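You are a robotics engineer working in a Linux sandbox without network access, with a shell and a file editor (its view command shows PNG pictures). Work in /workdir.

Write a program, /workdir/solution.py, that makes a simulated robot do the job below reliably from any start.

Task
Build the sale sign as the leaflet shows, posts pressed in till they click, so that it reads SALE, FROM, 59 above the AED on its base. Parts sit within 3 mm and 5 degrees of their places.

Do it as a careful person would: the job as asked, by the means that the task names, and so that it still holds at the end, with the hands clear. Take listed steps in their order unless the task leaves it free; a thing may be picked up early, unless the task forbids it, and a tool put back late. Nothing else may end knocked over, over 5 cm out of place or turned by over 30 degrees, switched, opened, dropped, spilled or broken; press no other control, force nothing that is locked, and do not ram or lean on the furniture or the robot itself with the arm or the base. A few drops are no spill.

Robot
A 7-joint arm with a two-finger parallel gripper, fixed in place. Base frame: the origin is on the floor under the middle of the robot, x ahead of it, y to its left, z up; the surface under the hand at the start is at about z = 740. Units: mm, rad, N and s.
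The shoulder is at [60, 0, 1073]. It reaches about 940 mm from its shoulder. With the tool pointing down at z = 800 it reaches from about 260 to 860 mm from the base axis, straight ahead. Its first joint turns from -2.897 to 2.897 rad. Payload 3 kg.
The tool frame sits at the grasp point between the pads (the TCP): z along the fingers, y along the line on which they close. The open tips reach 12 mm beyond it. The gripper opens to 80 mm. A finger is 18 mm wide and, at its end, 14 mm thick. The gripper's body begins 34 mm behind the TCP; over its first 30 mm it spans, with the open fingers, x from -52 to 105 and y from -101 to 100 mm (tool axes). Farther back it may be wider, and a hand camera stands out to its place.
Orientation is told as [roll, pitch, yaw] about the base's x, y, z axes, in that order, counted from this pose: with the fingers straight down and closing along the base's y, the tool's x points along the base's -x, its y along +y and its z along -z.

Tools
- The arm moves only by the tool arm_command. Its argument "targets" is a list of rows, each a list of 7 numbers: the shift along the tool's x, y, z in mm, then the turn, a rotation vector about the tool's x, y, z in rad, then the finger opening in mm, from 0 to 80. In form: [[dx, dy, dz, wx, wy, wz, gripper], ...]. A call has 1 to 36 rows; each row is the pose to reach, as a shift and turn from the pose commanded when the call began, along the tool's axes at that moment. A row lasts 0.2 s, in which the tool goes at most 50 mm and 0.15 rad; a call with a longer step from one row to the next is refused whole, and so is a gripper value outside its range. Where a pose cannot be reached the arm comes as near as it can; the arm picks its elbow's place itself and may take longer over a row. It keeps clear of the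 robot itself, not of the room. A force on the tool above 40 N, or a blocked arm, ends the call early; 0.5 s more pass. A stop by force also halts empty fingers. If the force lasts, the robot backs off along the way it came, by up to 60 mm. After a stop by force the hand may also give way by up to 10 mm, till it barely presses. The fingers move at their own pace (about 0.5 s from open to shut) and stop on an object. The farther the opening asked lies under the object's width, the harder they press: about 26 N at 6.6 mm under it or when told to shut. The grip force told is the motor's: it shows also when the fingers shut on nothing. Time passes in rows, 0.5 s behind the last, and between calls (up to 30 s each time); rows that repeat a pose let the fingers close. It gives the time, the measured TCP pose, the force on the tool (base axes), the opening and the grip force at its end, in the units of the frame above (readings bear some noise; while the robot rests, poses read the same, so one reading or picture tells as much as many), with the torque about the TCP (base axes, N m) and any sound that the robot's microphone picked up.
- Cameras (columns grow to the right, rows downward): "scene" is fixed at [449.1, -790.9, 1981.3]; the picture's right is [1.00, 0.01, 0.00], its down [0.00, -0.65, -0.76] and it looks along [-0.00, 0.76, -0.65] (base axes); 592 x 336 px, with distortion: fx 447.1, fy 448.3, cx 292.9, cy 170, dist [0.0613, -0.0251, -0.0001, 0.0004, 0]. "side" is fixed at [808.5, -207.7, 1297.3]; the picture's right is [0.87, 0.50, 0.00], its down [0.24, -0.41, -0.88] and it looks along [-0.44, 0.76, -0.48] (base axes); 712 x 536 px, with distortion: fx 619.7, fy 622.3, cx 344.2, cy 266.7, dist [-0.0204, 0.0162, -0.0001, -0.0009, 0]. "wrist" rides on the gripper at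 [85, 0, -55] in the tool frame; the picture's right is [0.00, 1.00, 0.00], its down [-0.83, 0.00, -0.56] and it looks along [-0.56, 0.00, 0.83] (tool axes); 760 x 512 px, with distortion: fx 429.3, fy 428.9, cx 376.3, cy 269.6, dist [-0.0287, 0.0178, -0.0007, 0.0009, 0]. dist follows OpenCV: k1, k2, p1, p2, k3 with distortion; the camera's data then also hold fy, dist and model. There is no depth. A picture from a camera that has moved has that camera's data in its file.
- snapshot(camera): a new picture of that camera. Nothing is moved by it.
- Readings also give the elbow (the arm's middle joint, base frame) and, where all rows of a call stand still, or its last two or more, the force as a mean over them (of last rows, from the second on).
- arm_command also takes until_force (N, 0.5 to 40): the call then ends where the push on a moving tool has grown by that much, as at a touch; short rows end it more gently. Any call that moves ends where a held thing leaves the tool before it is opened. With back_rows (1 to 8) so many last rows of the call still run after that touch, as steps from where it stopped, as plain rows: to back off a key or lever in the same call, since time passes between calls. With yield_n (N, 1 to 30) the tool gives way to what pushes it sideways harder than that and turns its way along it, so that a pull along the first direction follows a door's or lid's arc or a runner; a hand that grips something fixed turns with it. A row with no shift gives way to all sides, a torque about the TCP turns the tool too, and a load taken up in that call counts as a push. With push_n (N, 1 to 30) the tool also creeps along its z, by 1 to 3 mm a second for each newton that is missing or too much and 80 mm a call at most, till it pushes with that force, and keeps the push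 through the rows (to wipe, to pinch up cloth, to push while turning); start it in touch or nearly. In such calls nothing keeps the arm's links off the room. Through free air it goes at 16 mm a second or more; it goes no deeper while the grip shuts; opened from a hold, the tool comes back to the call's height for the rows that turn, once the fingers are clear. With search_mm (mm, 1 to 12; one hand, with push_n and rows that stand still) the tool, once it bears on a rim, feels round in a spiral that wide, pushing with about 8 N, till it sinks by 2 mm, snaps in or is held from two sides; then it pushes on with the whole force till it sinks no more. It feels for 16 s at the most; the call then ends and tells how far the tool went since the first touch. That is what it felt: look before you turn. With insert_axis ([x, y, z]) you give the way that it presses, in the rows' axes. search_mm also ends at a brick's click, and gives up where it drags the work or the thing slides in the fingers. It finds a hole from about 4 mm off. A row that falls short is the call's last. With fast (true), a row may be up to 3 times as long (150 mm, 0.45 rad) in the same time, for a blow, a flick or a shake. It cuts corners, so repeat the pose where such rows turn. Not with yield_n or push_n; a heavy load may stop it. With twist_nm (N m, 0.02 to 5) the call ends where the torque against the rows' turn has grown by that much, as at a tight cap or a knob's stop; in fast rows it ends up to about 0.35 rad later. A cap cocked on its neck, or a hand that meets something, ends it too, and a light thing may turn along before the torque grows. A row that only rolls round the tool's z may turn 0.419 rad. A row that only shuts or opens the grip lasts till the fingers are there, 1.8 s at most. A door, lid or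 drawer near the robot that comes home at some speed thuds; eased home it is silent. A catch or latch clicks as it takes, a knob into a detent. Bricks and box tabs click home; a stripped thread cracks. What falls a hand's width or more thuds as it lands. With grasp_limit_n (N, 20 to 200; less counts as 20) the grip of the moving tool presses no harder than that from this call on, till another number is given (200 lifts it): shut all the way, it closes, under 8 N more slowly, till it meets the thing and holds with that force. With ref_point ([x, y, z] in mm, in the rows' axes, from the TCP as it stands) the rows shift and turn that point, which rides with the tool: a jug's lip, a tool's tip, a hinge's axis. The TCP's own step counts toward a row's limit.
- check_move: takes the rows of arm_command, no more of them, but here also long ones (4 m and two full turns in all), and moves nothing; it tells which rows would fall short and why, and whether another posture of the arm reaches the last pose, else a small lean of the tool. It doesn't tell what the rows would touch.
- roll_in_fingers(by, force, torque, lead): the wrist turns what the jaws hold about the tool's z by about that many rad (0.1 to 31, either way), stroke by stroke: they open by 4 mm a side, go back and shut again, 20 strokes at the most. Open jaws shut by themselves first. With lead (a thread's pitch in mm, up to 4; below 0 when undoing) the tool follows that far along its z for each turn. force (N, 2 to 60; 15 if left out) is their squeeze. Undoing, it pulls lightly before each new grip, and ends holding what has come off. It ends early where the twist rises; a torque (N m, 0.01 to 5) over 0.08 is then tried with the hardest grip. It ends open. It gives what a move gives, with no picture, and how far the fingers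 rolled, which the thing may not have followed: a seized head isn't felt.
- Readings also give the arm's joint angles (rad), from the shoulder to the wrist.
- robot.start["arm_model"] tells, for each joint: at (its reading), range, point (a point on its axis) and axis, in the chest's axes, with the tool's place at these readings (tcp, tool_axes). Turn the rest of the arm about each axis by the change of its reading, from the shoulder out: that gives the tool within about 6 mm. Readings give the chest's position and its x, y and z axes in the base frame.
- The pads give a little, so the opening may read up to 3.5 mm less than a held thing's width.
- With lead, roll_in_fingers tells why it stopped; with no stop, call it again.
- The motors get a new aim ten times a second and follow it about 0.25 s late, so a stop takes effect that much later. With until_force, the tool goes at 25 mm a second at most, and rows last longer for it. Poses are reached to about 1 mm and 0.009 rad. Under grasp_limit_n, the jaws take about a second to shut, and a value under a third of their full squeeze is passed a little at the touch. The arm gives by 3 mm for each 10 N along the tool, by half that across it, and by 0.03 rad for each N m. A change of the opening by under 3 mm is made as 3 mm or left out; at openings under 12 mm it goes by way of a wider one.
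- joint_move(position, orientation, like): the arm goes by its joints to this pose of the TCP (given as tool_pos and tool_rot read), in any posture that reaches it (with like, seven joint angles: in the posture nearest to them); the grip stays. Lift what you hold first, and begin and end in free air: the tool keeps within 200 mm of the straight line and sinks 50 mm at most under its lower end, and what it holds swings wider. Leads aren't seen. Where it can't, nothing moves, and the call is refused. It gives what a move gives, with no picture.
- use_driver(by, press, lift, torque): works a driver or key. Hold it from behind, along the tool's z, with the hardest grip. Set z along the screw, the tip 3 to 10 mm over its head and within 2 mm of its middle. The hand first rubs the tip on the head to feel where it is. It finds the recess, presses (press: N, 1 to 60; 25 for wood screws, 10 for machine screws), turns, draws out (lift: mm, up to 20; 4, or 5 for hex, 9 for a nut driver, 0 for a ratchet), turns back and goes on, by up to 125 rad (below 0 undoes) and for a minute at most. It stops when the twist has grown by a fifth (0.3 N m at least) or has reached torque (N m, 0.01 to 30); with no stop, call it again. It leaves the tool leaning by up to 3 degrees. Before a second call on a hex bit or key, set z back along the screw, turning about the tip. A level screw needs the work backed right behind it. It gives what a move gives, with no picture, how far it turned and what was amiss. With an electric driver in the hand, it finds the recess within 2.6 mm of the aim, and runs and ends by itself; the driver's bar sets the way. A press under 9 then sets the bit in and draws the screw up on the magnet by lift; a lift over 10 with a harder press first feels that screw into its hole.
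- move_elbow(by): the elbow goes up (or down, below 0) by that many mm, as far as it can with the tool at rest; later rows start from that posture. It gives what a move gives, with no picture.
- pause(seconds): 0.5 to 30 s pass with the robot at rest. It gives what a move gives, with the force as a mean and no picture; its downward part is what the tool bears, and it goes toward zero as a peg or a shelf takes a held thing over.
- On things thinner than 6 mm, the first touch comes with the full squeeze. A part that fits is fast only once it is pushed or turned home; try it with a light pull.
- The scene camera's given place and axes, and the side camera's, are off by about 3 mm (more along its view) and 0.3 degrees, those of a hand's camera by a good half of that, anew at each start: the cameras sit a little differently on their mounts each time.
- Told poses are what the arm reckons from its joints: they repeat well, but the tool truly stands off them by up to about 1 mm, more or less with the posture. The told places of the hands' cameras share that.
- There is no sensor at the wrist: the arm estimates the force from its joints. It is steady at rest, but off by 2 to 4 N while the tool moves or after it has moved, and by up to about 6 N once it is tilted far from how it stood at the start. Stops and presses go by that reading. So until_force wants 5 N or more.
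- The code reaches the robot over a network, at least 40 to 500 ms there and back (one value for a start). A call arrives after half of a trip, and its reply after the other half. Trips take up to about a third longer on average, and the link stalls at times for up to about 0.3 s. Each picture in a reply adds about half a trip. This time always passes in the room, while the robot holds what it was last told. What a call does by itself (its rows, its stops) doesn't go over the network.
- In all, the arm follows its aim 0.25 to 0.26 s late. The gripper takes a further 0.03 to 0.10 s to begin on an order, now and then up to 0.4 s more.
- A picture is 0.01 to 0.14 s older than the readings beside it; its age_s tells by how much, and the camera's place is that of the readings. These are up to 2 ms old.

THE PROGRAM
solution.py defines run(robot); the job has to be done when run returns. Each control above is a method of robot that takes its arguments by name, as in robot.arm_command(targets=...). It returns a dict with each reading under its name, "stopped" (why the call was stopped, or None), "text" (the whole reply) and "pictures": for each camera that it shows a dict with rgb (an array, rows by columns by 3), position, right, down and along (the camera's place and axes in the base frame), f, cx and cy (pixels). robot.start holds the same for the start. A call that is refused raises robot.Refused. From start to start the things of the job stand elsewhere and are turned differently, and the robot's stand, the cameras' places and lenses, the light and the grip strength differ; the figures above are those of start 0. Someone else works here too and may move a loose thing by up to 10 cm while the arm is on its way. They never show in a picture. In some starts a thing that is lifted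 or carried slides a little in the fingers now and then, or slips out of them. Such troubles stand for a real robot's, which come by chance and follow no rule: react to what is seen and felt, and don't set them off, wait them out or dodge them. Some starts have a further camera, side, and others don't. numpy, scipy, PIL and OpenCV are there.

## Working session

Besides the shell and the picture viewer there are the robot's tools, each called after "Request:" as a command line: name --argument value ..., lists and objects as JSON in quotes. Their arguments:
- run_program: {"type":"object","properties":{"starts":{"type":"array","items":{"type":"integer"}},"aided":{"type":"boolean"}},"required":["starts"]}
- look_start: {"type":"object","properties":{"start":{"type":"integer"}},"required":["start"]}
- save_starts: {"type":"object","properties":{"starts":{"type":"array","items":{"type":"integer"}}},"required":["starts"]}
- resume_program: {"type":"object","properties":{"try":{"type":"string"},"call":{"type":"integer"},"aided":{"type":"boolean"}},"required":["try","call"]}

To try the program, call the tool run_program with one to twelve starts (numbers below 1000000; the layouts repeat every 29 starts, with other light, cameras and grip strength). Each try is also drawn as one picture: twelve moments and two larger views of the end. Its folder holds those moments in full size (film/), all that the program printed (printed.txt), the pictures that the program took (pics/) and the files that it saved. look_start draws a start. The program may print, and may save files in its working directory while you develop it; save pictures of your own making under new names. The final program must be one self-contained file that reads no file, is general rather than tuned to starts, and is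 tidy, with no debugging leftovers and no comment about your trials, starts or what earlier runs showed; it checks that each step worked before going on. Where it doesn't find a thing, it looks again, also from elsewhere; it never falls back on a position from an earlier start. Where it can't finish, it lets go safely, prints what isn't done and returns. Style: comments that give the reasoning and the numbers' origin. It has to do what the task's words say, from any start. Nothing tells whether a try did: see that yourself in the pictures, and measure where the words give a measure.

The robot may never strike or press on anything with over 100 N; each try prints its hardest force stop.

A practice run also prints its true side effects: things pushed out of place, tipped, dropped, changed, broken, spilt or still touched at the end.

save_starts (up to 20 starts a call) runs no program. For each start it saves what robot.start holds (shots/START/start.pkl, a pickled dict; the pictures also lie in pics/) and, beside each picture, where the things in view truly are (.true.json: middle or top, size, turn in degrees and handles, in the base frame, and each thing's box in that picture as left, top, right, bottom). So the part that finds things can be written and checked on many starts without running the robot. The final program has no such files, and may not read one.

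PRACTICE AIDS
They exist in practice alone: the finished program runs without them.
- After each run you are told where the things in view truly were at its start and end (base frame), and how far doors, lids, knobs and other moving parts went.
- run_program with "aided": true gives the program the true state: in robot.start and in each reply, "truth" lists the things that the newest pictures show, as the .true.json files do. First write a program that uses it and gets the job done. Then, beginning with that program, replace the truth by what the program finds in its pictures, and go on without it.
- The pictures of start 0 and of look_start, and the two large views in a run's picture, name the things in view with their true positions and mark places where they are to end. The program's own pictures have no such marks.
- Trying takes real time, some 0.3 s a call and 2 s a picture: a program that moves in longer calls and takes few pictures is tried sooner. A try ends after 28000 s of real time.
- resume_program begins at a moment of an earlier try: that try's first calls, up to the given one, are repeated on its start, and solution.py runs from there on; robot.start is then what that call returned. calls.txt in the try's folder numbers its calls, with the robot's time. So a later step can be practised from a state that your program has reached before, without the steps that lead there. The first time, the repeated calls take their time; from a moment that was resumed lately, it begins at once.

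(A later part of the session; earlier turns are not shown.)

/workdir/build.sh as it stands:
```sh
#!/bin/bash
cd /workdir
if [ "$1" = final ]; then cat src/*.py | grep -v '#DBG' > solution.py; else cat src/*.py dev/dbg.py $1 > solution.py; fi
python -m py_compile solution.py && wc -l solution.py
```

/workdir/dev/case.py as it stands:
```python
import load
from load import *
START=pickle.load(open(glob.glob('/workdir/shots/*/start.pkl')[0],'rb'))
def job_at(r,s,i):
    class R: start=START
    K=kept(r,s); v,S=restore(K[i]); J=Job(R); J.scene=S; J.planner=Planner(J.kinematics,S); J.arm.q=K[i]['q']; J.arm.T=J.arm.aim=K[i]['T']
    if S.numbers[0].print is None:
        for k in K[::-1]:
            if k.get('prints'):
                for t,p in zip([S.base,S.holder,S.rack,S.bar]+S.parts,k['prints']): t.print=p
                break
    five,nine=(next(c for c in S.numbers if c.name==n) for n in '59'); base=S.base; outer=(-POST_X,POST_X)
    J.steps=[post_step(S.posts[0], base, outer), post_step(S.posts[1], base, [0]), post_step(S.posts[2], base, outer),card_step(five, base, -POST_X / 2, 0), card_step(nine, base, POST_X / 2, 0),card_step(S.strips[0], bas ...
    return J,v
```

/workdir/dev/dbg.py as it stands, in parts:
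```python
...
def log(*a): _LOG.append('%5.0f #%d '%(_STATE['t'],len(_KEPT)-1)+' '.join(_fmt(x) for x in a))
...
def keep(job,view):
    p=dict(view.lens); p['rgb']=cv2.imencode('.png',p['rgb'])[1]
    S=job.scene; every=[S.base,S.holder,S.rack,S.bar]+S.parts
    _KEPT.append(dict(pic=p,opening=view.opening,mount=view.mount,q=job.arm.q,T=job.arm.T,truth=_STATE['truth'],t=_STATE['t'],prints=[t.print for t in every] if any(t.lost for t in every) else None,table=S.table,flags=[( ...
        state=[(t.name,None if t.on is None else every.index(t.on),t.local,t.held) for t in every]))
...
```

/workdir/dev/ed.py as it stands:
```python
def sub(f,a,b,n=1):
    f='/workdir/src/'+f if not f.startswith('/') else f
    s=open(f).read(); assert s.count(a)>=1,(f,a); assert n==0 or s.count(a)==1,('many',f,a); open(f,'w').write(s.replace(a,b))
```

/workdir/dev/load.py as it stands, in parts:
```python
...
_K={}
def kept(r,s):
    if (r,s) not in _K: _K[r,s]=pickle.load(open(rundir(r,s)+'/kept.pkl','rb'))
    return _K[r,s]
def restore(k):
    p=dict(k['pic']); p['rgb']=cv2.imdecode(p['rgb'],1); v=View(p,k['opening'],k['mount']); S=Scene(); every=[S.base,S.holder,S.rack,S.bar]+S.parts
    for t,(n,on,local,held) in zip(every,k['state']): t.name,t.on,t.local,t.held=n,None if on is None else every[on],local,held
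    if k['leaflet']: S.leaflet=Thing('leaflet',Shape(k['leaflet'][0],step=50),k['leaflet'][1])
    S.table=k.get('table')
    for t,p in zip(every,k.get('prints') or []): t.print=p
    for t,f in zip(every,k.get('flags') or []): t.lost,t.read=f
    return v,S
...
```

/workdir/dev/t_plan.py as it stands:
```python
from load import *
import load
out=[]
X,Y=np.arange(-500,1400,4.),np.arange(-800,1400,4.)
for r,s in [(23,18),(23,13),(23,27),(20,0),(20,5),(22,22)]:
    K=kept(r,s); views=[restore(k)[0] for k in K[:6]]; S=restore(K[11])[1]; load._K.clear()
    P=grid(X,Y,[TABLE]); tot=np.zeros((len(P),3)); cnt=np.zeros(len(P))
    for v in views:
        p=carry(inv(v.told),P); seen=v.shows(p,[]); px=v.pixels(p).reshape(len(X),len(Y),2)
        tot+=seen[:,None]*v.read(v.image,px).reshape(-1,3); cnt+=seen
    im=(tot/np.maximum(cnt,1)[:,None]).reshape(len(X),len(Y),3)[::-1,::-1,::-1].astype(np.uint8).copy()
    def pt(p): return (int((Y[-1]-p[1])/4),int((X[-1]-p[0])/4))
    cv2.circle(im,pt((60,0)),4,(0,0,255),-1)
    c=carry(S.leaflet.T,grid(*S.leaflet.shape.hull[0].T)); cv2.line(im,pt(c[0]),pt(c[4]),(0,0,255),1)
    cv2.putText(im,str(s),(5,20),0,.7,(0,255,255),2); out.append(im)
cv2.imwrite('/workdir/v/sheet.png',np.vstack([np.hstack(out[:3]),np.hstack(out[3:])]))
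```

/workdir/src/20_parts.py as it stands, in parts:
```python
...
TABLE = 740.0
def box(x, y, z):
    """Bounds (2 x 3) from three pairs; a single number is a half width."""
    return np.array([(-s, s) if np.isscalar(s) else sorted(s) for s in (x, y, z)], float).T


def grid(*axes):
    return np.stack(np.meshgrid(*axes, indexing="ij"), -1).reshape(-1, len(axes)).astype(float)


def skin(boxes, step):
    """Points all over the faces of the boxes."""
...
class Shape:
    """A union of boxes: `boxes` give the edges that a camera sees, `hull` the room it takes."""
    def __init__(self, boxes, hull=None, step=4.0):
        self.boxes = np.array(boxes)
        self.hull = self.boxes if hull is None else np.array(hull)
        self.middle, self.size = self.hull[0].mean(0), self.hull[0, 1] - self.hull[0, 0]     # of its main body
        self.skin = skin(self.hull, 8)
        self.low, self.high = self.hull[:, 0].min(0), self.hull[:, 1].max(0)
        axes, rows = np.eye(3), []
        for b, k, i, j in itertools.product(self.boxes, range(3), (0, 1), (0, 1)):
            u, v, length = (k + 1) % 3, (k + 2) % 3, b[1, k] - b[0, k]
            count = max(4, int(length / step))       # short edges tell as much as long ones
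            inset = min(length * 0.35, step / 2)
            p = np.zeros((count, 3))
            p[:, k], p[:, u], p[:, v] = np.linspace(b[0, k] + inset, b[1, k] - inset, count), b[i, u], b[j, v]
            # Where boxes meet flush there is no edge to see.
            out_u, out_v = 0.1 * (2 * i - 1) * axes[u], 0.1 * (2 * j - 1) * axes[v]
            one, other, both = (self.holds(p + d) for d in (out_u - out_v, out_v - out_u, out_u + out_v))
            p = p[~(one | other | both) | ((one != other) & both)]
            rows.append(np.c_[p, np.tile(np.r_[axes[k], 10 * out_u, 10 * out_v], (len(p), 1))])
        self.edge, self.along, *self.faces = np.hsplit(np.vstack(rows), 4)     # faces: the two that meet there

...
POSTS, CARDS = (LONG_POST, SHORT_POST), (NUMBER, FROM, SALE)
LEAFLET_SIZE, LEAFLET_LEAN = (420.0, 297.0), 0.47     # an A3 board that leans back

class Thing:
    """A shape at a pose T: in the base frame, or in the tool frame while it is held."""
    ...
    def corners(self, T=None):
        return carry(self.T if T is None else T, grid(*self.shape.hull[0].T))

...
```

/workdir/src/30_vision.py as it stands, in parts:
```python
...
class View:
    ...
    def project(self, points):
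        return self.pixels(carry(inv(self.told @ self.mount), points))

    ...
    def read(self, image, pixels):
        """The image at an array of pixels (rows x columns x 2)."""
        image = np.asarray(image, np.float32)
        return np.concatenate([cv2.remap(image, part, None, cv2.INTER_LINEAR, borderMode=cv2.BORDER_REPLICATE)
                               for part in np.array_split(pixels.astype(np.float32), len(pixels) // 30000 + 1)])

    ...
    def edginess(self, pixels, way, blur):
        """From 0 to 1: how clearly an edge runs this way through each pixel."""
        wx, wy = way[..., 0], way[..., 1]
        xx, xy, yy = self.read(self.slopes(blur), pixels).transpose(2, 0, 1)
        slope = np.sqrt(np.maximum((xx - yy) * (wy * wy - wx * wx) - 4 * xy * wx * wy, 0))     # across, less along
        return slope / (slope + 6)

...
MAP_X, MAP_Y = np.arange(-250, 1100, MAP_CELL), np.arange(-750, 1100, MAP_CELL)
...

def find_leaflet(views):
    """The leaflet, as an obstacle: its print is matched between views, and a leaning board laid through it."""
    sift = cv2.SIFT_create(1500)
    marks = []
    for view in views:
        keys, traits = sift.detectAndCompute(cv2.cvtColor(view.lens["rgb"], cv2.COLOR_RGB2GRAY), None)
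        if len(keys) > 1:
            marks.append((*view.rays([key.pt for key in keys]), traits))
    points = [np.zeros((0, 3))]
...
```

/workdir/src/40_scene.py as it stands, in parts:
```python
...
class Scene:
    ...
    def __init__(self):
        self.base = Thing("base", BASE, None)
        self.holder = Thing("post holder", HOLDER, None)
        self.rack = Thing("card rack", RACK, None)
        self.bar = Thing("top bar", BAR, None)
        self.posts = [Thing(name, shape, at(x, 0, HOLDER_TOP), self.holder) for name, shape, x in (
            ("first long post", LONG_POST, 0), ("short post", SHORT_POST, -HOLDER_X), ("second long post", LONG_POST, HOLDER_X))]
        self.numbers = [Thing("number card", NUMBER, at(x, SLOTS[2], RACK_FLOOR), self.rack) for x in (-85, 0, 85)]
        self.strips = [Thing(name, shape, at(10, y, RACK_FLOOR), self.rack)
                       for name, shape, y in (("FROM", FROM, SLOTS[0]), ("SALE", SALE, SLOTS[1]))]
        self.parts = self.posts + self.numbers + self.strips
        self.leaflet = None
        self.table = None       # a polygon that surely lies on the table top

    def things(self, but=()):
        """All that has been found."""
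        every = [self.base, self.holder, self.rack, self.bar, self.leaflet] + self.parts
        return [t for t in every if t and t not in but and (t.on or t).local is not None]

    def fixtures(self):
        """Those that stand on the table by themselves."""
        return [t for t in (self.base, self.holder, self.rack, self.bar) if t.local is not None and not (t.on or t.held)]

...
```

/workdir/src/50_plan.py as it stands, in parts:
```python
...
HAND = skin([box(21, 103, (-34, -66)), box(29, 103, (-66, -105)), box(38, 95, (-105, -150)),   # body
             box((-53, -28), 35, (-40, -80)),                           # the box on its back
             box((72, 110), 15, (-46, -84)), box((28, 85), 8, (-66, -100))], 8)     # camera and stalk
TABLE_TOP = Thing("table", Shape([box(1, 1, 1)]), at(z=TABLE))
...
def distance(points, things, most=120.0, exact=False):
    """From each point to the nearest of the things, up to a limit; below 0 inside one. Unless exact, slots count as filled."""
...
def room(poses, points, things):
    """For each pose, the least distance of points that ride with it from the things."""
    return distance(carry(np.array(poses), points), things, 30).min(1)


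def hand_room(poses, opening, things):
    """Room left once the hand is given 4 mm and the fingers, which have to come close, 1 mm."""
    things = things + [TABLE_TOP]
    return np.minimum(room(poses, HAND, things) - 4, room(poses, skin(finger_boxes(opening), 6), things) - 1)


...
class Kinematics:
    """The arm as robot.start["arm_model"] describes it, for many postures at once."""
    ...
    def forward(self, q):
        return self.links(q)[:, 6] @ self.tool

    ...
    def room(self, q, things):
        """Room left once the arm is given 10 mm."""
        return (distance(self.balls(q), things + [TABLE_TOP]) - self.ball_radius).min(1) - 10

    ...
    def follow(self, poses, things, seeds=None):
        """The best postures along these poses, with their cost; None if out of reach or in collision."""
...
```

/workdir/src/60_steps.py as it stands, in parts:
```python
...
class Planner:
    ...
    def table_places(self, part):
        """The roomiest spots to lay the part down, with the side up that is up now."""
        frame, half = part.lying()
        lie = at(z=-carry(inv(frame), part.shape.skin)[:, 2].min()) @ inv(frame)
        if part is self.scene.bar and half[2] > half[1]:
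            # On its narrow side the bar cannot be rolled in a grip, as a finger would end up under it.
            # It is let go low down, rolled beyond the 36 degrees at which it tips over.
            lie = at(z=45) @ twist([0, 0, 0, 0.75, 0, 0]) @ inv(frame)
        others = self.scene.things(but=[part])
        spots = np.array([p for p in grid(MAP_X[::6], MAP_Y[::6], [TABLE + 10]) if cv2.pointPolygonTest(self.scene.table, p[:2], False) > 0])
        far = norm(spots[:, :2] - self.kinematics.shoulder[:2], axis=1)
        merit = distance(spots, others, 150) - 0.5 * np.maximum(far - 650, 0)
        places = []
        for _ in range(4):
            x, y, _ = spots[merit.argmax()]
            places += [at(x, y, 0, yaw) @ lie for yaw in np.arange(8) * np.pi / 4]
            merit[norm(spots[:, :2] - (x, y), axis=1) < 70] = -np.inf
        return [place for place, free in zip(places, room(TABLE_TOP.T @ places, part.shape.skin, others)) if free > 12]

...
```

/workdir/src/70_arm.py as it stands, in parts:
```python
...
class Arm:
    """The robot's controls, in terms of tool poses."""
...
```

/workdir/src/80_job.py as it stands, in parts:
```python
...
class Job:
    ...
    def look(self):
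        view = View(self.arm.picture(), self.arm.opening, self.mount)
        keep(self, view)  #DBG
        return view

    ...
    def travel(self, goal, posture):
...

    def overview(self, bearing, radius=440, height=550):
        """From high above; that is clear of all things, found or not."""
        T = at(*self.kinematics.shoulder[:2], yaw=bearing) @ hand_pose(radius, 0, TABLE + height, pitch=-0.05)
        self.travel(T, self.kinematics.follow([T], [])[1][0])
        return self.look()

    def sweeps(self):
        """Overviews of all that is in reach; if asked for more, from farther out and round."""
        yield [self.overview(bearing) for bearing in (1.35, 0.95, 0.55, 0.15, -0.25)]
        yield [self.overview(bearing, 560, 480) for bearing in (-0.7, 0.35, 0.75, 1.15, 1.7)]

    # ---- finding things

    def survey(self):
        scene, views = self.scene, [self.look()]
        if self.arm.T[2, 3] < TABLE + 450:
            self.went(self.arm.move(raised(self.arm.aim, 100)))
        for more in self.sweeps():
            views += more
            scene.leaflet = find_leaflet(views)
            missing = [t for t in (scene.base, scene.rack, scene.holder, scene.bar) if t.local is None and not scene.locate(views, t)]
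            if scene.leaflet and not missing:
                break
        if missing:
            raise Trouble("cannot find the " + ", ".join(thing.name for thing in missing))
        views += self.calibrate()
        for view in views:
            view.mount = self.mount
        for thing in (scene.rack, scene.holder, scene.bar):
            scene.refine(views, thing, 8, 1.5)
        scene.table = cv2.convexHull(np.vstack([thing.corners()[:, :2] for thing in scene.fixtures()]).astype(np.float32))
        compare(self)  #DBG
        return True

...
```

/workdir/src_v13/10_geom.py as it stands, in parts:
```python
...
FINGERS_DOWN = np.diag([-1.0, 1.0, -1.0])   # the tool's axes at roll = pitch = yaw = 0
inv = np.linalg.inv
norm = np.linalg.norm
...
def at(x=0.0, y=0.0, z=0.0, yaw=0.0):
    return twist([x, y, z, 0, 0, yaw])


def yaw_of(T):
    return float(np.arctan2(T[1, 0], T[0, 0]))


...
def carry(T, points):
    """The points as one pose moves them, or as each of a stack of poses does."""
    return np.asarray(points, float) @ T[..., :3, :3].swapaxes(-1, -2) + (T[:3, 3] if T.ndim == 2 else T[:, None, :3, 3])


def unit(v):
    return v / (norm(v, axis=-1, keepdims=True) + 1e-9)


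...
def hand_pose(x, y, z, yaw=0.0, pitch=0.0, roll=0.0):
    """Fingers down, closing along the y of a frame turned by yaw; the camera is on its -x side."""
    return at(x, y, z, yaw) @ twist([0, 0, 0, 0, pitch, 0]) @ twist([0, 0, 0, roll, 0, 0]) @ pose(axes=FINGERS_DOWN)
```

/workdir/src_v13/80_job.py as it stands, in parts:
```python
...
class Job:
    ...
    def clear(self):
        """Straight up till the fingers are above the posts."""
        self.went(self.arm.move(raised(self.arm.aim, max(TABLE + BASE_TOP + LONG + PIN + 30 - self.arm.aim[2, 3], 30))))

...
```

View /workdir/v/sheet.png

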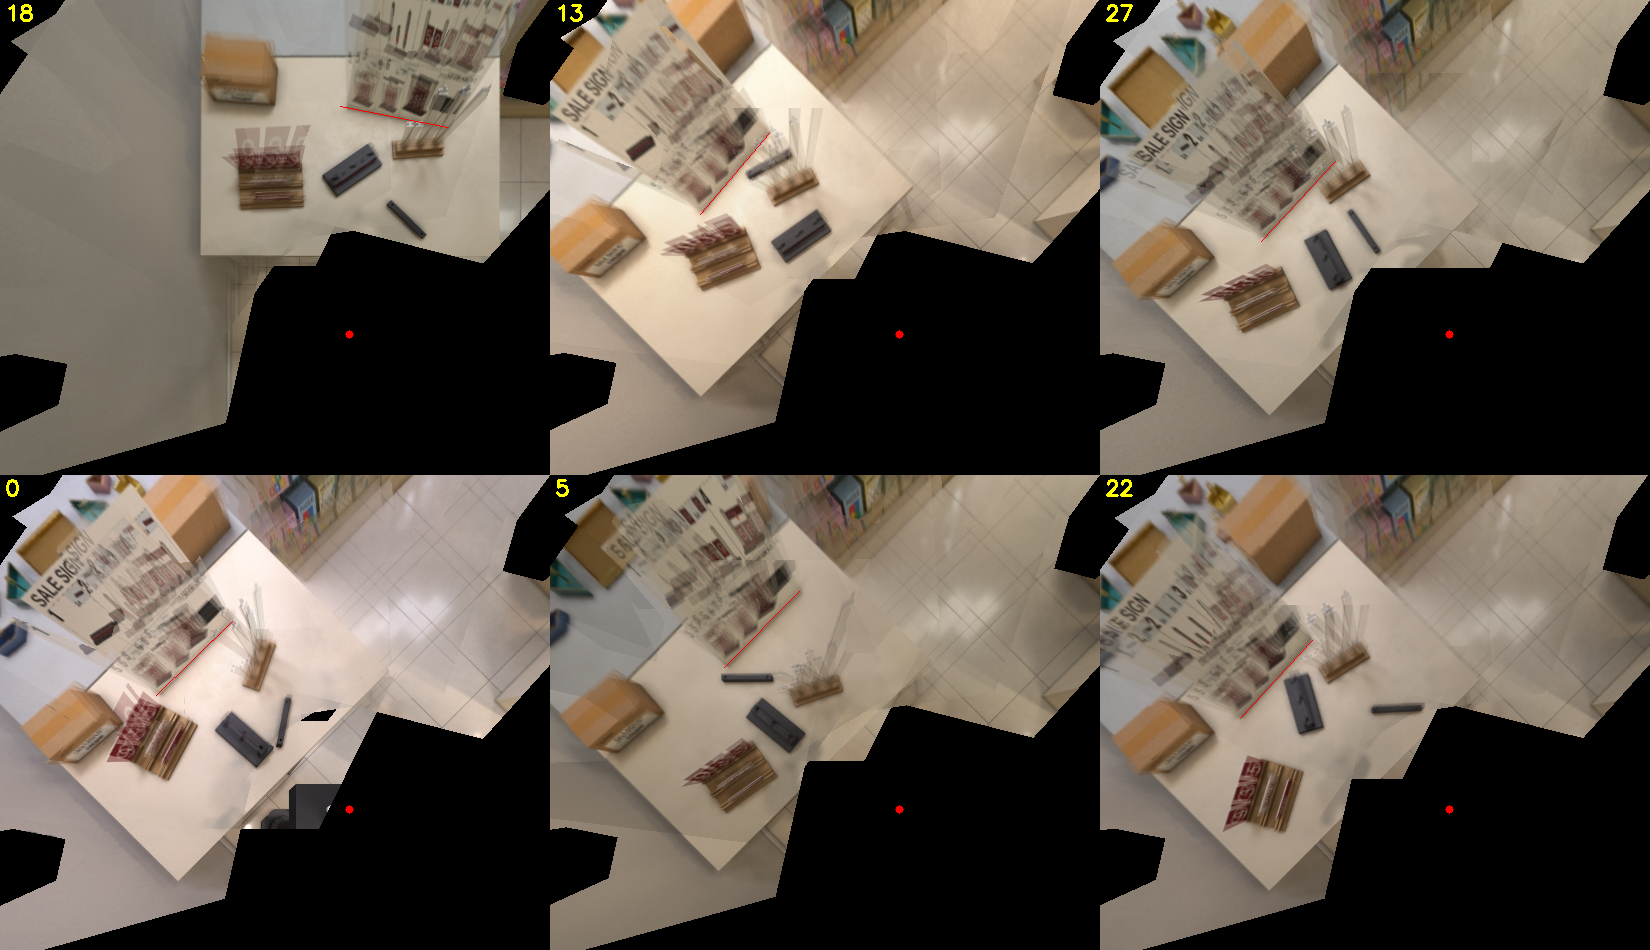

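```bash
cd /workdir/dev && cat > e.py <<'EOF'
from ed import sub
sub('20_parts.py','''LEAFLET_SIZE, LEAFLET_LEAN =''','''# Counted from the middle of the table top: a wall at its left end, and the kit's carton in the corner there.
TABLE_HALF = np.array([600.0, 400.0])
ROOM = Shape([box((-800, -600), 1500, (-700, 1200)), box((-600, -280), (190, 400), (0, 100))], step=200, coarse=True)
LEAFLET_SIZE, LEAFLET_LEAN =''')
sub('20_parts.py','''(0, 100))], step=200, coarse=True)''','''(0, 100))], step=200)''')
sub('20_parts.py','self.skin = skin(self.hull, 8)','self.skin = skin(self.hull, max(step, 8))')
sub('30_vision.py','''def find_leaflet(views):''','''def find_table(views, shoulder):
    """The pose of the table top: the rectangle of its size, in front of the robot, whose sides show best."""
    shifts, found = np.arange(-240, 241, 4.0), []
    for bearing in np.arange(-0.4, 1.4, 0.01):
        frame, best = at(*shoulder[:2], TABLE, bearing - np.pi / 2) @ at(y=300 + TABLE_HALF[1]), []
        for across, along in ((0, 1), (1, 0)):
            shift, side, share = grid(shifts, (-1, 1), np.linspace(-0.8, 0.8, 12)).T
            p = np.outer(shift + side * TABLE_HALF[across], frame[:3, across]) + np.outer(share * TABLE_HALF[along], frame[:3, along])
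            score = 0
            for view in views:
                pixels = view.project(frame[:3, 3] + p).reshape(len(shifts), 2, -1, 2)
                way = unit(np.gradient(pixels, axis=2))
                score += view.edginess(pixels.reshape(len(shifts), -1, 2), way.reshape(len(shifts), -1, 2), 1.5).sum(1)
            best.append((score.max(), shifts[score.argmax()]))
        found.append((best[0][0] + best[1][0], frame @ at(best[0][1], best[1][1])))
    log("table", np.sort([f[0] for f in found])[[-1, -10, 90]])  #DBG
    return max(found, key=lambda f: f[0])[1]


def find_leaflet(views):''')
sub('40_scene.py','''        self.table = None       # a polygon that surely lies on the table top
''','''        self.room = Thing("room", ROOM, None)
''')
sub('40_scene.py','self.bar, self.leaflet] + self.parts','self.bar, self.leaflet, self.room] + self.parts')
sub('60_steps.py','''        spots = np.array([p for p in grid(MAP_X[::6], MAP_Y[::6], [TABLE + 10]) if cv2.pointPolygonTest(self.scene.table, p[:2], False) > 0])
        far = norm(spots[:, :2] - self.kinematics.shoulder[:2], axis=1)
        merit = distance(spots, others, 150) - 0.5 * np.maximum(far - 650, 0)
''','''        spots = carry(self.scene.room.T, grid(*[np.arange(130 - half, half - 130, 24) for half in TABLE_HALF], [10]))
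        far = norm(spots[:, :2] - self.kinematics.shoulder[:2], axis=1)
        merit = distance(spots, others, 170) - 0.5 * np.maximum(abs(far - 550) - 90, 0)       # the arm is nimblest at middle reach
''')
sub('80_job.py','''        scene.table = cv2.convexHull(np.vstack([thing.corners()[:, :2] for thing in scene.fixtures()]).astype(np.float32))
''','')
sub('80_job.py','''            scene.leaflet = find_leaflet(views)
''','''            scene.leaflet, scene.room.local = find_leaflet(views), find_table(views, self.kinematics.shoulder)
''')
sub('80_job.py','''    def overview(self, bearing, radius=440, height=550):
        """From high above; that is clear of all things, found or not."""
        T = at(*self.kinematics.shoulder[:2], yaw=bearing) @ hand_pose(radius, 0, TABLE + height, pitch=-0.05)
        self.travel(T, self.kinematics.follow([T], [])[1][0])
        return self.look()

    def sweeps(self):
        """Overviews of all that is in reach; if asked for more, from farther out and round."""
        yield [self.overview(bearing) for bearing in (1.35, 0.95, 0.55, 0.15, -0.25)]
        yield [self.overview(bearing, 560, 480) for bearing in (-0.7, 0.35, 0.75, 1.15, 1.7)]
''','''    def sweeps(self):
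        """Overviews of all that is in reach; if asked for more, from farther out and round.

        They are taken from high above, which is clear of all things on the table, found or not.
        """
        for bearings, radius, height in (((1.35, 0.95, 0.55, 0.15, -0.25), 440, 550), ((-0.7, -0.1, 0.35, 0.75, 1.15, 1.6), 560, 480)):
            views, things = [], self.scene.things(but=[self.load])
            for bearing in bearings:
                T = at(*self.kinematics.shoulder[:2], yaw=bearing) @ hand_pose(radius, 0, TABLE + height, pitch=-0.05)
                found = hand_room([T], 80, things)[0] > 20 and self.kinematics.follow([T], things)
                if found:
                    self.travel(T, found[1][0])
                    views.append(self.look())
            yield views
''')
sub('/workdir/dev/dbg.py','table=S.table,','room=S.room.local,')
sub('/workdir/dev/load.py',"S.table=k.get('table')","S.room.local=k.get('room')")
sub('/workdir/dev/case.py',"    if S.numbers[0].print is None:","    if S.room.local is None: S.room.local=find_table([restore(k)[0] for k in K[:6]],J.kinematics.shoulder)\n    if S.numbers[0].print is None:")
EOF
python e.py; cat > t_table.py <<'EOF'
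from load import *
import load
load.VERBOSE=True
seen=set()
for d in sorted(glob.glob('/workdir/runs/02[0-3]_start*'))[::-1]:
    r,s=int(d.split('/')[-1][:3]),int(d.split('start')[1])
    if s in seen or not os.path.exists(d+'/kept.pkl'): continue
    seen.add(s); K=kept(r,s); views=[restore(k)[0] for k in K[:6]]; S=restore(K[11])[1]; load._K.clear()
    t=time.time(); T=find_table(views,np.array([60,0,1073.]))
    print(s,round(np.degrees(yaw_of(T)),1),'shoulder',carry(inv(T),[60,0,0])[:2].round(0),'rack',carry(inv(T),S.rack.T[:3,3])[:2].round(0),'holder',carry(inv(T),S.holder.T[:3,3])[:2].round(0),round(time.time()-t,1))
EOF
sed -i '1a import os' t_table.py; python t_table.py | paste - -
```

```text
table [70.92 50.22 34.01]	28 -44.7 shoulder [  44. -684.] rack [-185.  -53.] holder [230. -66.] 0.8
table [71.76 56.21 31.35]	27 -45.3 shoulder [ 148. -684.] rack [-285.  -56.] holder [281.  43.] 0.8
table [71.95 45.27 31.91]	24 -45.3 shoulder [  96. -736.] rack [-262.  -83.] holder [268. -96.] 0.8
table [74.33 52.78 30.54]	21 -44.7 shoulder [  44. -684.] rack [-271.   38.] holder [252. -10.] 0.8
table [81.64 59.17 31.11]	19 -45.3 shoulder [ 152. -780.] rack [-272. -166.] holder [313. -59.] 0.8
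table [73.32 54.51 26.6 ]	18 -90.0 shoulder [  -4. -716.] rack [-320. -125.] holder [264.  27.] 0.8
table [69.48 47.88 31.34]	16 -44.7 shoulder [ 192. -728.] rack [-307. -156.] holder [235.  42.] 0.8
table [70.94 47.9  32.76]	15 -45.3 shoulder [  -4. -684.] rack [-229. -152.] holder [270.  18.] 0.8
table [65.97 49.09 30.18]	14 -44.7 shoulder [  40. -732.] rack [-278. -105.] holder [274. -76.] 0.8
table [77.79 61.32 33.64]	13 -45.3 shoulder [ 144. -784.] rack [-145.  -75.] holder [252. -64.] 0.8
table [64.96 53.35 32.08]	26 -45.3 shoulder [ 152. -676.] rack [-269. -159.] holder [310. -22.] 0.8
table [44.18 39.2  31.97]	25 -85.4 shoulder [ 240. -844.] rack [-218. -361.] holder [ 206. -201.] 0.8
table [70.63 51.93 30.85]	23 -44.7 shoulder [  88. -632.] rack [-292.  -76.] holder [293.  14.] 0.8
table [63.12 52.43 31.72]	22 -45.3 shoulder [ 148. -680.] rack [-311. -141.] holder [262.  34.] 0.8
table [80.57 57.58 33.73]	20 -44.7 shoulder [  -4. -636.] rack [-287.    3.] holder [ 230. -109.] 0.8
table [60.57 44.71 30.66]	9 -45.3 shoulder [  48. -680.] rack [-273.   32.] holder [263. -45.] 0.8
table [71.86 52.59 28.27]	8 -45.3 shoulder [ 144. -788.] rack [-289. -168.] holder [306. -98.] 0.8
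table [71.49 51.02 32.02]	7 -45.3 shoulder [  -0. -684.] rack [-250.  -52.] holder [238.  48.] 0.8
table [76.87 51.48 29.79]	6 -44.7 shoulder [  96. -684.] rack [-314. -110.] holder [159.  73.] 0.8
table [70.15 51.67 32.84]	12 -45.3 shoulder [  96. -684.] rack [-241.  -49.] holder [225. -18.] 0.8
table [74.68 51.09 33.69]	11 -44.7 shoulder [  40. -684.] rack [-280. -113.] holder [236. -54.] 0.8
table [76.7  49.41 30.19]	5 -44.7 shoulder [  84. -736.] rack [-276. -192.] holder [ 185. -167.] 0.8
table [78.13 53.46 35.67]	4 -45.3 shoulder [  52. -684.] rack [-285. -169.] holder [257.  54.] 0.8
table [63.6  50.07 29.18]	3 -45.3 shoulder [ 144. -732.] rack [-203.  -45.] holder [287.  15.] 0.8
table [75.98 53.33 32.19]	2 -45.3 shoulder [  96. -780.] rack [-279. -121.] holder [266. -82.] 0.8
table [74.08 49.42 35.1 ]	1 -44.7 shoulder [  40. -680.] rack [-280.  -23.] holder [306. -23.] 0.8
table [83.26 57.87 34.49]	0 -44.7 shoulder [  92. -684.] rack [-241.   32.] holder [247. -21.] 0.8
```

```bash
cd /workdir/dev && ls -d ../runs/02*_start{25,10,17} && sed -i 's/^for r,s in .*/for r,s in [(22,25)]*6:/' t_plan.py && sed -i "s/^cv2.imwrite.*/cv2.imwrite('\/workdir\/v\/sheet.png',np.hstack([out[0],cv2.resize(np.vstack([np.hstack([v.lens['rgb'][:,:,::-1] for v in views[i:i+3]]) for i in (0,3)]),(1050,475))]))/; s/\[(22,25)\]\*6/[(22,25)]/" t_plan.py && python t_plan.py
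```

```text
../runs/021_start10
../runs/021_start17
../runs/022_start25
```

View /workdir/v/sheet.png

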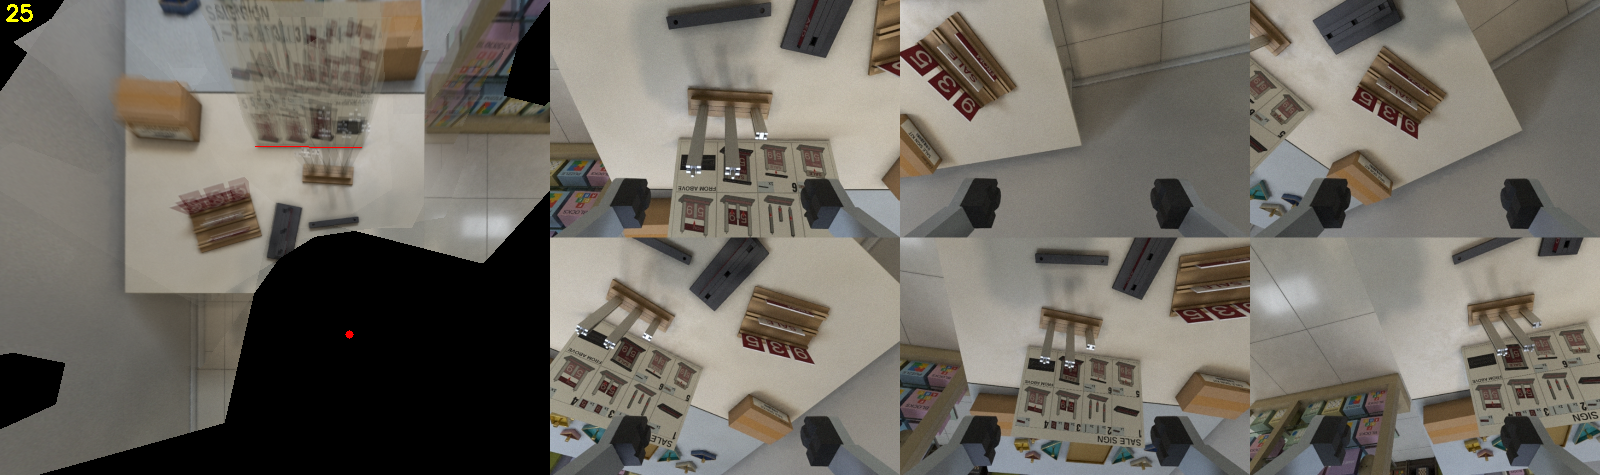

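```bash
cd /workdir/dev && cat > e.py <<'EOF'
from ed import sub
sub('30_vision.py','''def find_table(views, shoulder):
    """The pose of the table top: the rectangle of its size, in front of the robot, whose sides show best."""
    shifts, found = np.arange(-240, 241, 4.0), []
    for bearing in np.arange(-0.4, 1.4, 0.01):
''','''def find_table(views, shoulder, things):
    """The pose of the table top: the rectangle of its size, facing the robot and under these things, whose sides show best."""
    shifts, found = np.arange(-480, 481, 4.0), []
    for bearing in np.arange(-0.9, 1.7, 0.01):
''')
sub('30_vision.py','''            score = 0
            for view in views:
                pixels = view.project(frame''','''            score = -sum((100.0 * (abs((inv(frame) @ thing.T)[across, 3] - shifts) > TABLE_HALF[across]) for thing in things), 0 * shifts)
            for view in views:
                pixels = view.project(frame''')
sub('80_job.py','''            scene.leaflet, scene.room.local = find_leaflet(views), find_table(views, self.kinematics.shoulder)
''','''            scene.leaflet = find_leaflet(views)
''')
sub('80_job.py','''            if scene.leaflet and not missing:
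''','''            scene.room.local = find_table(views, self.kinematics.shoulder, scene.fixtures())
            if scene.leaflet and not missing:
''')
sub('/workdir/dev/case.py','J.kinematics.shoulder)','J.kinematics.shoulder,S.fixtures())')
sub('/workdir/dev/t_table.py','1073.]))','1073.]),S.fixtures())')
EOF
python e.py;  python t_table.py | paste - - | cut -c1-80; grep -B6 -A2 "passed its limit" ../runs/023_start21/log.txt | cut -c1-200; cat > t_wall.py <<'EOF'
from case import *
for r,s,i,q in [(23,18,88,[0.84,1.21,0.03,0.85,-0.53,1.69,-0.66]),(23,27,152,[1.74,0.60,-0.21,2.00,1.83,0.54,0.86]),(23,14,138,[1.52,0.72,-0.22,1.81,1.62,0.62,1.00]),(23,13,145,[1.40,1.12,0.03,0.99,-0.52,1.66,-0.62])]:
    J,v=job_at(r,s,i); K=J.kinematics; Q=np.linspace(J.arm.q,q,9)
    print(s,K.room(Q,[J.scene.room]).round(0),room(K.forward(Q),HAND,[J.scene.room]).round(0),room(K.forward(Q),HAND,J.scene.things(but=[p for p in J.scene.parts if p.held])+[TABLE_TOP]).round(0))
EOF
python t_wall.py
```

```text
table [70.92 50.22 28.81]	28 -44.7 shoulder [  44. -684.] rack [-185.  -53.] hol
table [71.76 56.21 25.01]	27 -45.3 shoulder [ 148. -684.] rack [-285.  -56.] hol
table [71.95 50.56 22.91]	24 -45.3 shoulder [  96. -736.] rack [-262.  -83.] hol
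table [74.33 52.78 24.29]	21 -44.7 shoulder [  44. -684.] rack [-271.   38.] hol
table [81.64 59.17 23.37]	19 -45.3 shoulder [ 152. -780.] rack [-272. -166.] hol
table [73.32 54.51 21.13]	18 -90.0 shoulder [  -4. -716.] rack [-320. -125.] hol
table [69.48 47.88 22.06]	16 -44.7 shoulder [ 192. -728.] rack [-307. -156.] hol
table [70.94 47.9  25.06]	15 -45.3 shoulder [  -4. -684.] rack [-229. -152.] hol
table [65.97 49.09 23.32]	14 -44.7 shoulder [  40. -732.] rack [-278. -105.] hol
table [77.79 61.32 26.65]	13 -45.3 shoulder [ 144. -784.] rack [-145.  -75.] hol
table [64.96 53.35 22.66]	26 -45.3 shoulder [ 152. -676.] rack [-269. -159.] hol
table [60.7  48.48 25.75]	25 -90.6 shoulder [ 308. -560.] rack [-191. -120.] hol
table [70.63 51.93 23.39]	23 -44.7 shoulder [  88. -632.] rack [-292.  -76.] hol
table [63.12 52.43 22.31]	22 -45.3 shoulder [ 148. -680.] rack [-311. -141.] hol
table [80.57 54.45 24.66]	20 -44.7 shoulder [  -4. -636.] rack [-287.    3.] hol
table [60.57 47.11 24.11]	9 -45.3 shoulder [  48. -680.] rack [-273.   32.] hold
table [71.86 52.59 20.46]	8 -45.3 shoulder [ 144. -788.] rack [-289. -168.] hold
table [71.49 51.02 25.74]	7 -45.3 shoulder [   0. -684.] rack [-250.  -52.] hold
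table [76.87 51.48 21.88]	6 -44.7 shoulder [  96. -684.] rack [-314. -110.] hold
table [70.15 51.67 23.36]	12 -45.3 shoulder [  96. -684.] rack [-241.  -49.] hol
table [74.68 51.09 24.62]	11 -44.7 shoulder [  40. -684.] rack [-280. -113.] hol
table [76.7  49.41 22.28]	5 -44.7 shoulder [  84. -736.] rack [-276. -192.] hold
table [78.13 53.46 26.22]	4 -45.3 shoulder [  52. -684.] rack [-285. -169.] hold
table [63.6  50.07 23.07]	3 -45.3 shoulder [ 144. -732.] rack [-203.  -45.] hold
table [75.98 53.33 23.3 ]	2 -45.3 shoulder [  96. -780.] rack [-279. -121.] hold
table [74.08 49.42 26.19]	1 -44.7 shoulder [  40. -680.] rack [-280.  -23.] hold
table [83.26 57.87 28.71]	0 -44.7 shoulder [  92. -684.] rack [-241.   32.] hold
  422 #64 found 3 0.94 [373.8 353.1 741.6] (([375.0 354.0 742.0] 90))
  422 #64 orient (0.00 0.00 0.00 0.00)
  422 #64 lies None False [0.00 1.00 0.00] [373.8 353.1 741.5]
  422 #64 plan table 2.70 [0.00 11.7 50.0] [0.00 -1.00 0.00] [324.0 354.0 1.50] [0.00 0.00 -1.00]
  422 #64 way 2 (931 793) [-0.03 0.53 0.76 2.41 -0.85 0.48 1.45]
  432 #65 check 5 0.93 [0.19 0.00 -0.13 0.00 -0.13 0.00]
  436 #65   !! (stopped in row 7: the force on the tool passed its limit at 40 N (the readings are from after the stop); the commanded pose is now the measured one)
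  440 #66 grasp off [-0.16 0.35 -0.83 -1.10 -0.38 -0.40] 69.20
  442 #66 way 2 (788 787) [-0.01 0.54 0.73 2.40 -0.86 0.47 1.45]
18 [ 48.  48.  48.  48.  48.  25. -10. -47. -77.] [30. 30. 30. 30. 30. 30. 30. 27. 22.] [30. 30. 30. 30. 30. 30. 30. 27. 22.]
27 [48. 48. 48. 48. 48. 48. 48. 48. 48.] [30. 30. 30. 30. 30. 30. 30. 30. 30.] [30. 30. 30. 30. 30. 30. 30. 26. 15.]
14 [48. 48. 48. 48. 48. 48. 48. 48. 48.] [30. 30. 30. 30. 30. 30. 30. 30. 30.] [30. 30. 30. 30. 30. 30. 30. 29. 21.]
13 [48. 48. 48. 48. 48. 48. 48. 48. 48.] [30. 30. 30. 30. 30. 30. 30. 30. 30.] [30. 30. 30. 30. 30. 30. 30. 30. 28.]
```

```bash
cd /workdir/runs && ls 023_start27 023_start27/film; awk '$2>1160 && $2<1173 || $3>1160 && $3<1173' 023_start27/calls.txt | cut -c1-260 | head; head -3 023_start27/calls.txt | cut -c1-200; sed -n '/^ 1168 /,+14p' 023_start27/log.txt | cut -c1-160
```

```text
023_start27:
calls.txt
film
film.png
kept.pkl
log.txt
pics
printed.txt
solution.py

023_start27/film:
00_0s.png
01_45s.png
02_96s.png
03_149s.png
04_235s.png
05_328s.png
06_504s.png
07_713s.png
08_887s.png
09_1042s.png
10_1288s.png
11_1444s.png
601 1160.7 s arm_command
602 1163.2 s arm_command
603 1163.5 s snapshot
604 1167.8 s joint_move
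605 1170.4 s joint_move
606 1171.7 s pause
607 1172.0 s snapshot
1 0.2 s snapshot
2 2.0 s arm_command
3 3.8 s joint_move
 1168 #152   !! (stopped: the force on the tool passed its limit at 45 N (the readings are from after the stop); the commanded pose is now the measured one)
 1168 #152 TROUBLE a move ended early (the force on the tool passed its limit at 45 N (the readings are from after the stop); the commanded pose is now the meas
 1168 #152 way 2 (900 1127) [1.45 0.08 0.00 1.80 -0.00 1.41 0.00]
 1172 #153 locate card rack 0.76
 1172 #153 found again card rack [0.39 -0.88 0.00]
 1172 #153 way 2 (1127 816) [1.74 0.60 -0.21 2.01 1.83 0.54 0.86]
 1180 #154 held (0.29 0.19) [-7.78 7.82 -97.2]
 1180 #154 load 0.29 [0.00 -0.15 -0.00 -0.00 -0.19 0.00] 0.15
 1180 #154 off [1.13 -0.41 13.8 4.40 -12.5 -0.33]
 1185 #155 down [0.00 0.00] False -1.44 0.00
 1188 #155 search SALE [20.2 686.9 773.0]
 1188 #155 way 2 (840 1099) [1.63 0.28 -0.00 1.59 0.00 1.41 -0.00]
 1195 #156 way 2 (1099 1099) [1.56 0.40 0.00 1.45 -0.15 1.33 -1.33]
 1200 #157 way 2 (1100 1099) [1.70 0.40 -0.00 1.45 0.15 1.33 1.33]
 1206 #158   cand 0.60 503 0.32 0.47 0.49 [24.5 681.2 775.2] [-0.04 0.01 1.00]
```

```bash
cd /workdir && cat > /tmp/x.py <<'EOF'
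def run(robot):
    import pickle
    arm=Arm(robot); K=Kinematics(robot.start) if 'arm_model' in robot.start else None
    print(arm.q,arm.T[:3,3],arm.force,list(robot.start.keys()))
    T=np.array(GOAL); q=np.array([1.74,0.60,-0.21,2.00,1.83,0.54,0.86])
    turn = Rotation.from_matrix(T[:3, :3] @ FINGERS_DOWN).as_euler("xyz")
    r=robot.joint_move(position=T[:3,3].tolist(),orientation=turn.tolist(),like=q.tolist()); print(r['text'])
    robot.snapshot(camera='scene'); robot.snapshot(camera='wrist')
EOF
cd dev && python - <<'EOF' >> /tmp/x.py
from case import *
K=Kinematics(START); print('GOAL=',K.forward(np.array([1.74,0.60,-0.21,2.00,1.83,0.54,0.86]))[0].round(4).tolist())
EOF
cd .. && ./build.sh /tmp/x.py
```

```text
2208 solution.py
```

Request:
resume_program --try "023_start27" --call 603

```text
start 27: the program ran to its end; ended at 1169 s after 3 calls; force stops 2, the hardest at 45 N; side effects: sign sale is still touched; picture: runs/024_start27/film.png
truly, at the start (base frame, mm): sign base middle [360.0, 483.0, 757.0], turned -153.0 degrees; number nine card middle [223.0, 852.0, 798.0], turned -65.0 degrees; number five card middle [295.0, 699.0, 798.0], turned -65.0 degrees; red word strip middle [150.0, 713.0, 768.0], turned -65.0 degrees; white word strip middle [204.0, 739.0, 773.0], turned -65.0 degrees; black top bar middle [472.0, 340.0, 748.0], turned -146.0 degrees; long post middle [670.0, 416.0, 862.0], turned -55.0 degrees; short post middle [636.0, 466.0, 809.0], turned -55.0 degrees; long post middle [704.0, 367.0, 862.0], turned -55.0 degrees
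truly, at the end (base frame, mm): sign base middle [360.0, 483.0, 757.0], turned -153.0 degrees; number nine card middle [324.0, 464.0, 824.0], turned -152.0 degrees; number five card middle [396.0, 503.0, 824.0], turned -153.0 degrees; red word strip middle [360.0, 484.0, 894.0], turned -153.0 degrees; white word strip middle [41.0, 673.0, 842.0], turned -139.0 degrees; black top bar middle [472.0, 340.0, 748.0], turned -146.0 degrees; long post middle [287.0, 446.0, 868.0], turned -152.0 degrees; short post middle [360.0, 483.0, 814.0], turned -152.0 degrees; long post middle [432.0, 521.0, 868.0], turned 27.0 degrees; number three card middle [181.0, 673.0, 798.0], turned -53.0 degrees; card rack middle [135.0, 638.0, 751.0], turned -53.0 degrees
[ 1.66  0.45 -0.08  1.96  1.5   0.48 -1.93] [ 32.3 677.7 922.6] [-3.9 -2.   2.6] ['stopped', 'text', 'time_s', 'tool_pos', 'tool_rot', 'contact_force', 'torque', 'opening', 'finger_force', 'joint angles', 'elbow', 'chest position', 'chest axes', 'stops so far', 'taken', 'pictures', 'arm_model']
time_s: 1167.6
tool_pos: [43.5, 669.3, 898.7]
tool_rot: [0.066, -0.236, 1.016]
contact_force: [2.0, 2.3, -1.6]
torque: [0.16, 0.0, -0.08]
opening: 2.8
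finger_force: 34.5
joint angles: [2.236, 0.606, -0.661, 1.913, 0.51, 0.552, 0.271]
elbow: [-43.9, 215.2, 1296.0]
chest position: [0.2, 0.9, 1073.0]
chest axes: [[1.0, -0.0001, -0.0001], [0.0001, 1.0, -0.0007], [0.0001, 0.0007, 1.0]]
stops so far: 2, the hardest at 45 N
stopped: the force on the tool passed its limit at 45 N (the readings are from after the stop); the commanded pose is now the measured one
```

```bash
cd /workdir/dev && cat > t_q.py <<'EOF'
from case import *
import re,load,os
np.set_printoptions(precision=2,suppress=True,linewidth=200)
K=Kinematics(START)
for q in ([1.66,.45,-.08,1.96,1.5,.48,-1.93],[2.236, 0.606, -0.661, 1.913, 0.51, 0.552, 0.271],[1.74,.6,-.21,2,1.83,.54,.86]):
    T=K.forward(np.array(q))[0]; print(T[:3,3],'x',T[:3,0],'z',T[:3,2])
n=0
for d in sorted(glob.glob('/workdir/runs/023_start*')):
    s=int(d.split('start')[1]); Kp=kept(23,s); L=open(d+'/log.txt').read().split('\n'); load._K.clear()
    ways={}
    for l in L:
        m=re.match(r'\s*\d+ #(\d+) way .*\[(.*)\]',l)
        if m: ways[int(m[1])+1]=np.array(m[2].split(),float)
    for i,q in ways.items():
        if i<len(Kp):
            n+=1
            if abs(Kp[i]['q']-q).max()>0.35: print(s,i,q,Kp[i]['q'])
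print(n)
EOF
python t_q.py
```

```text
[ 36.11 678.51 923.65] x [ 0.41 -0.56 -0.72] z [-0.45  0.56 -0.7 ]
[ 43.01 668.73 898.84] x [-0.51 -0.83 -0.23] z [ 0.07  0.23 -0.97]
[ 63.23 639.48 818.61] x [-0.43  0.57  0.7 ] z [-0.41  0.56 -0.72]
1020
```

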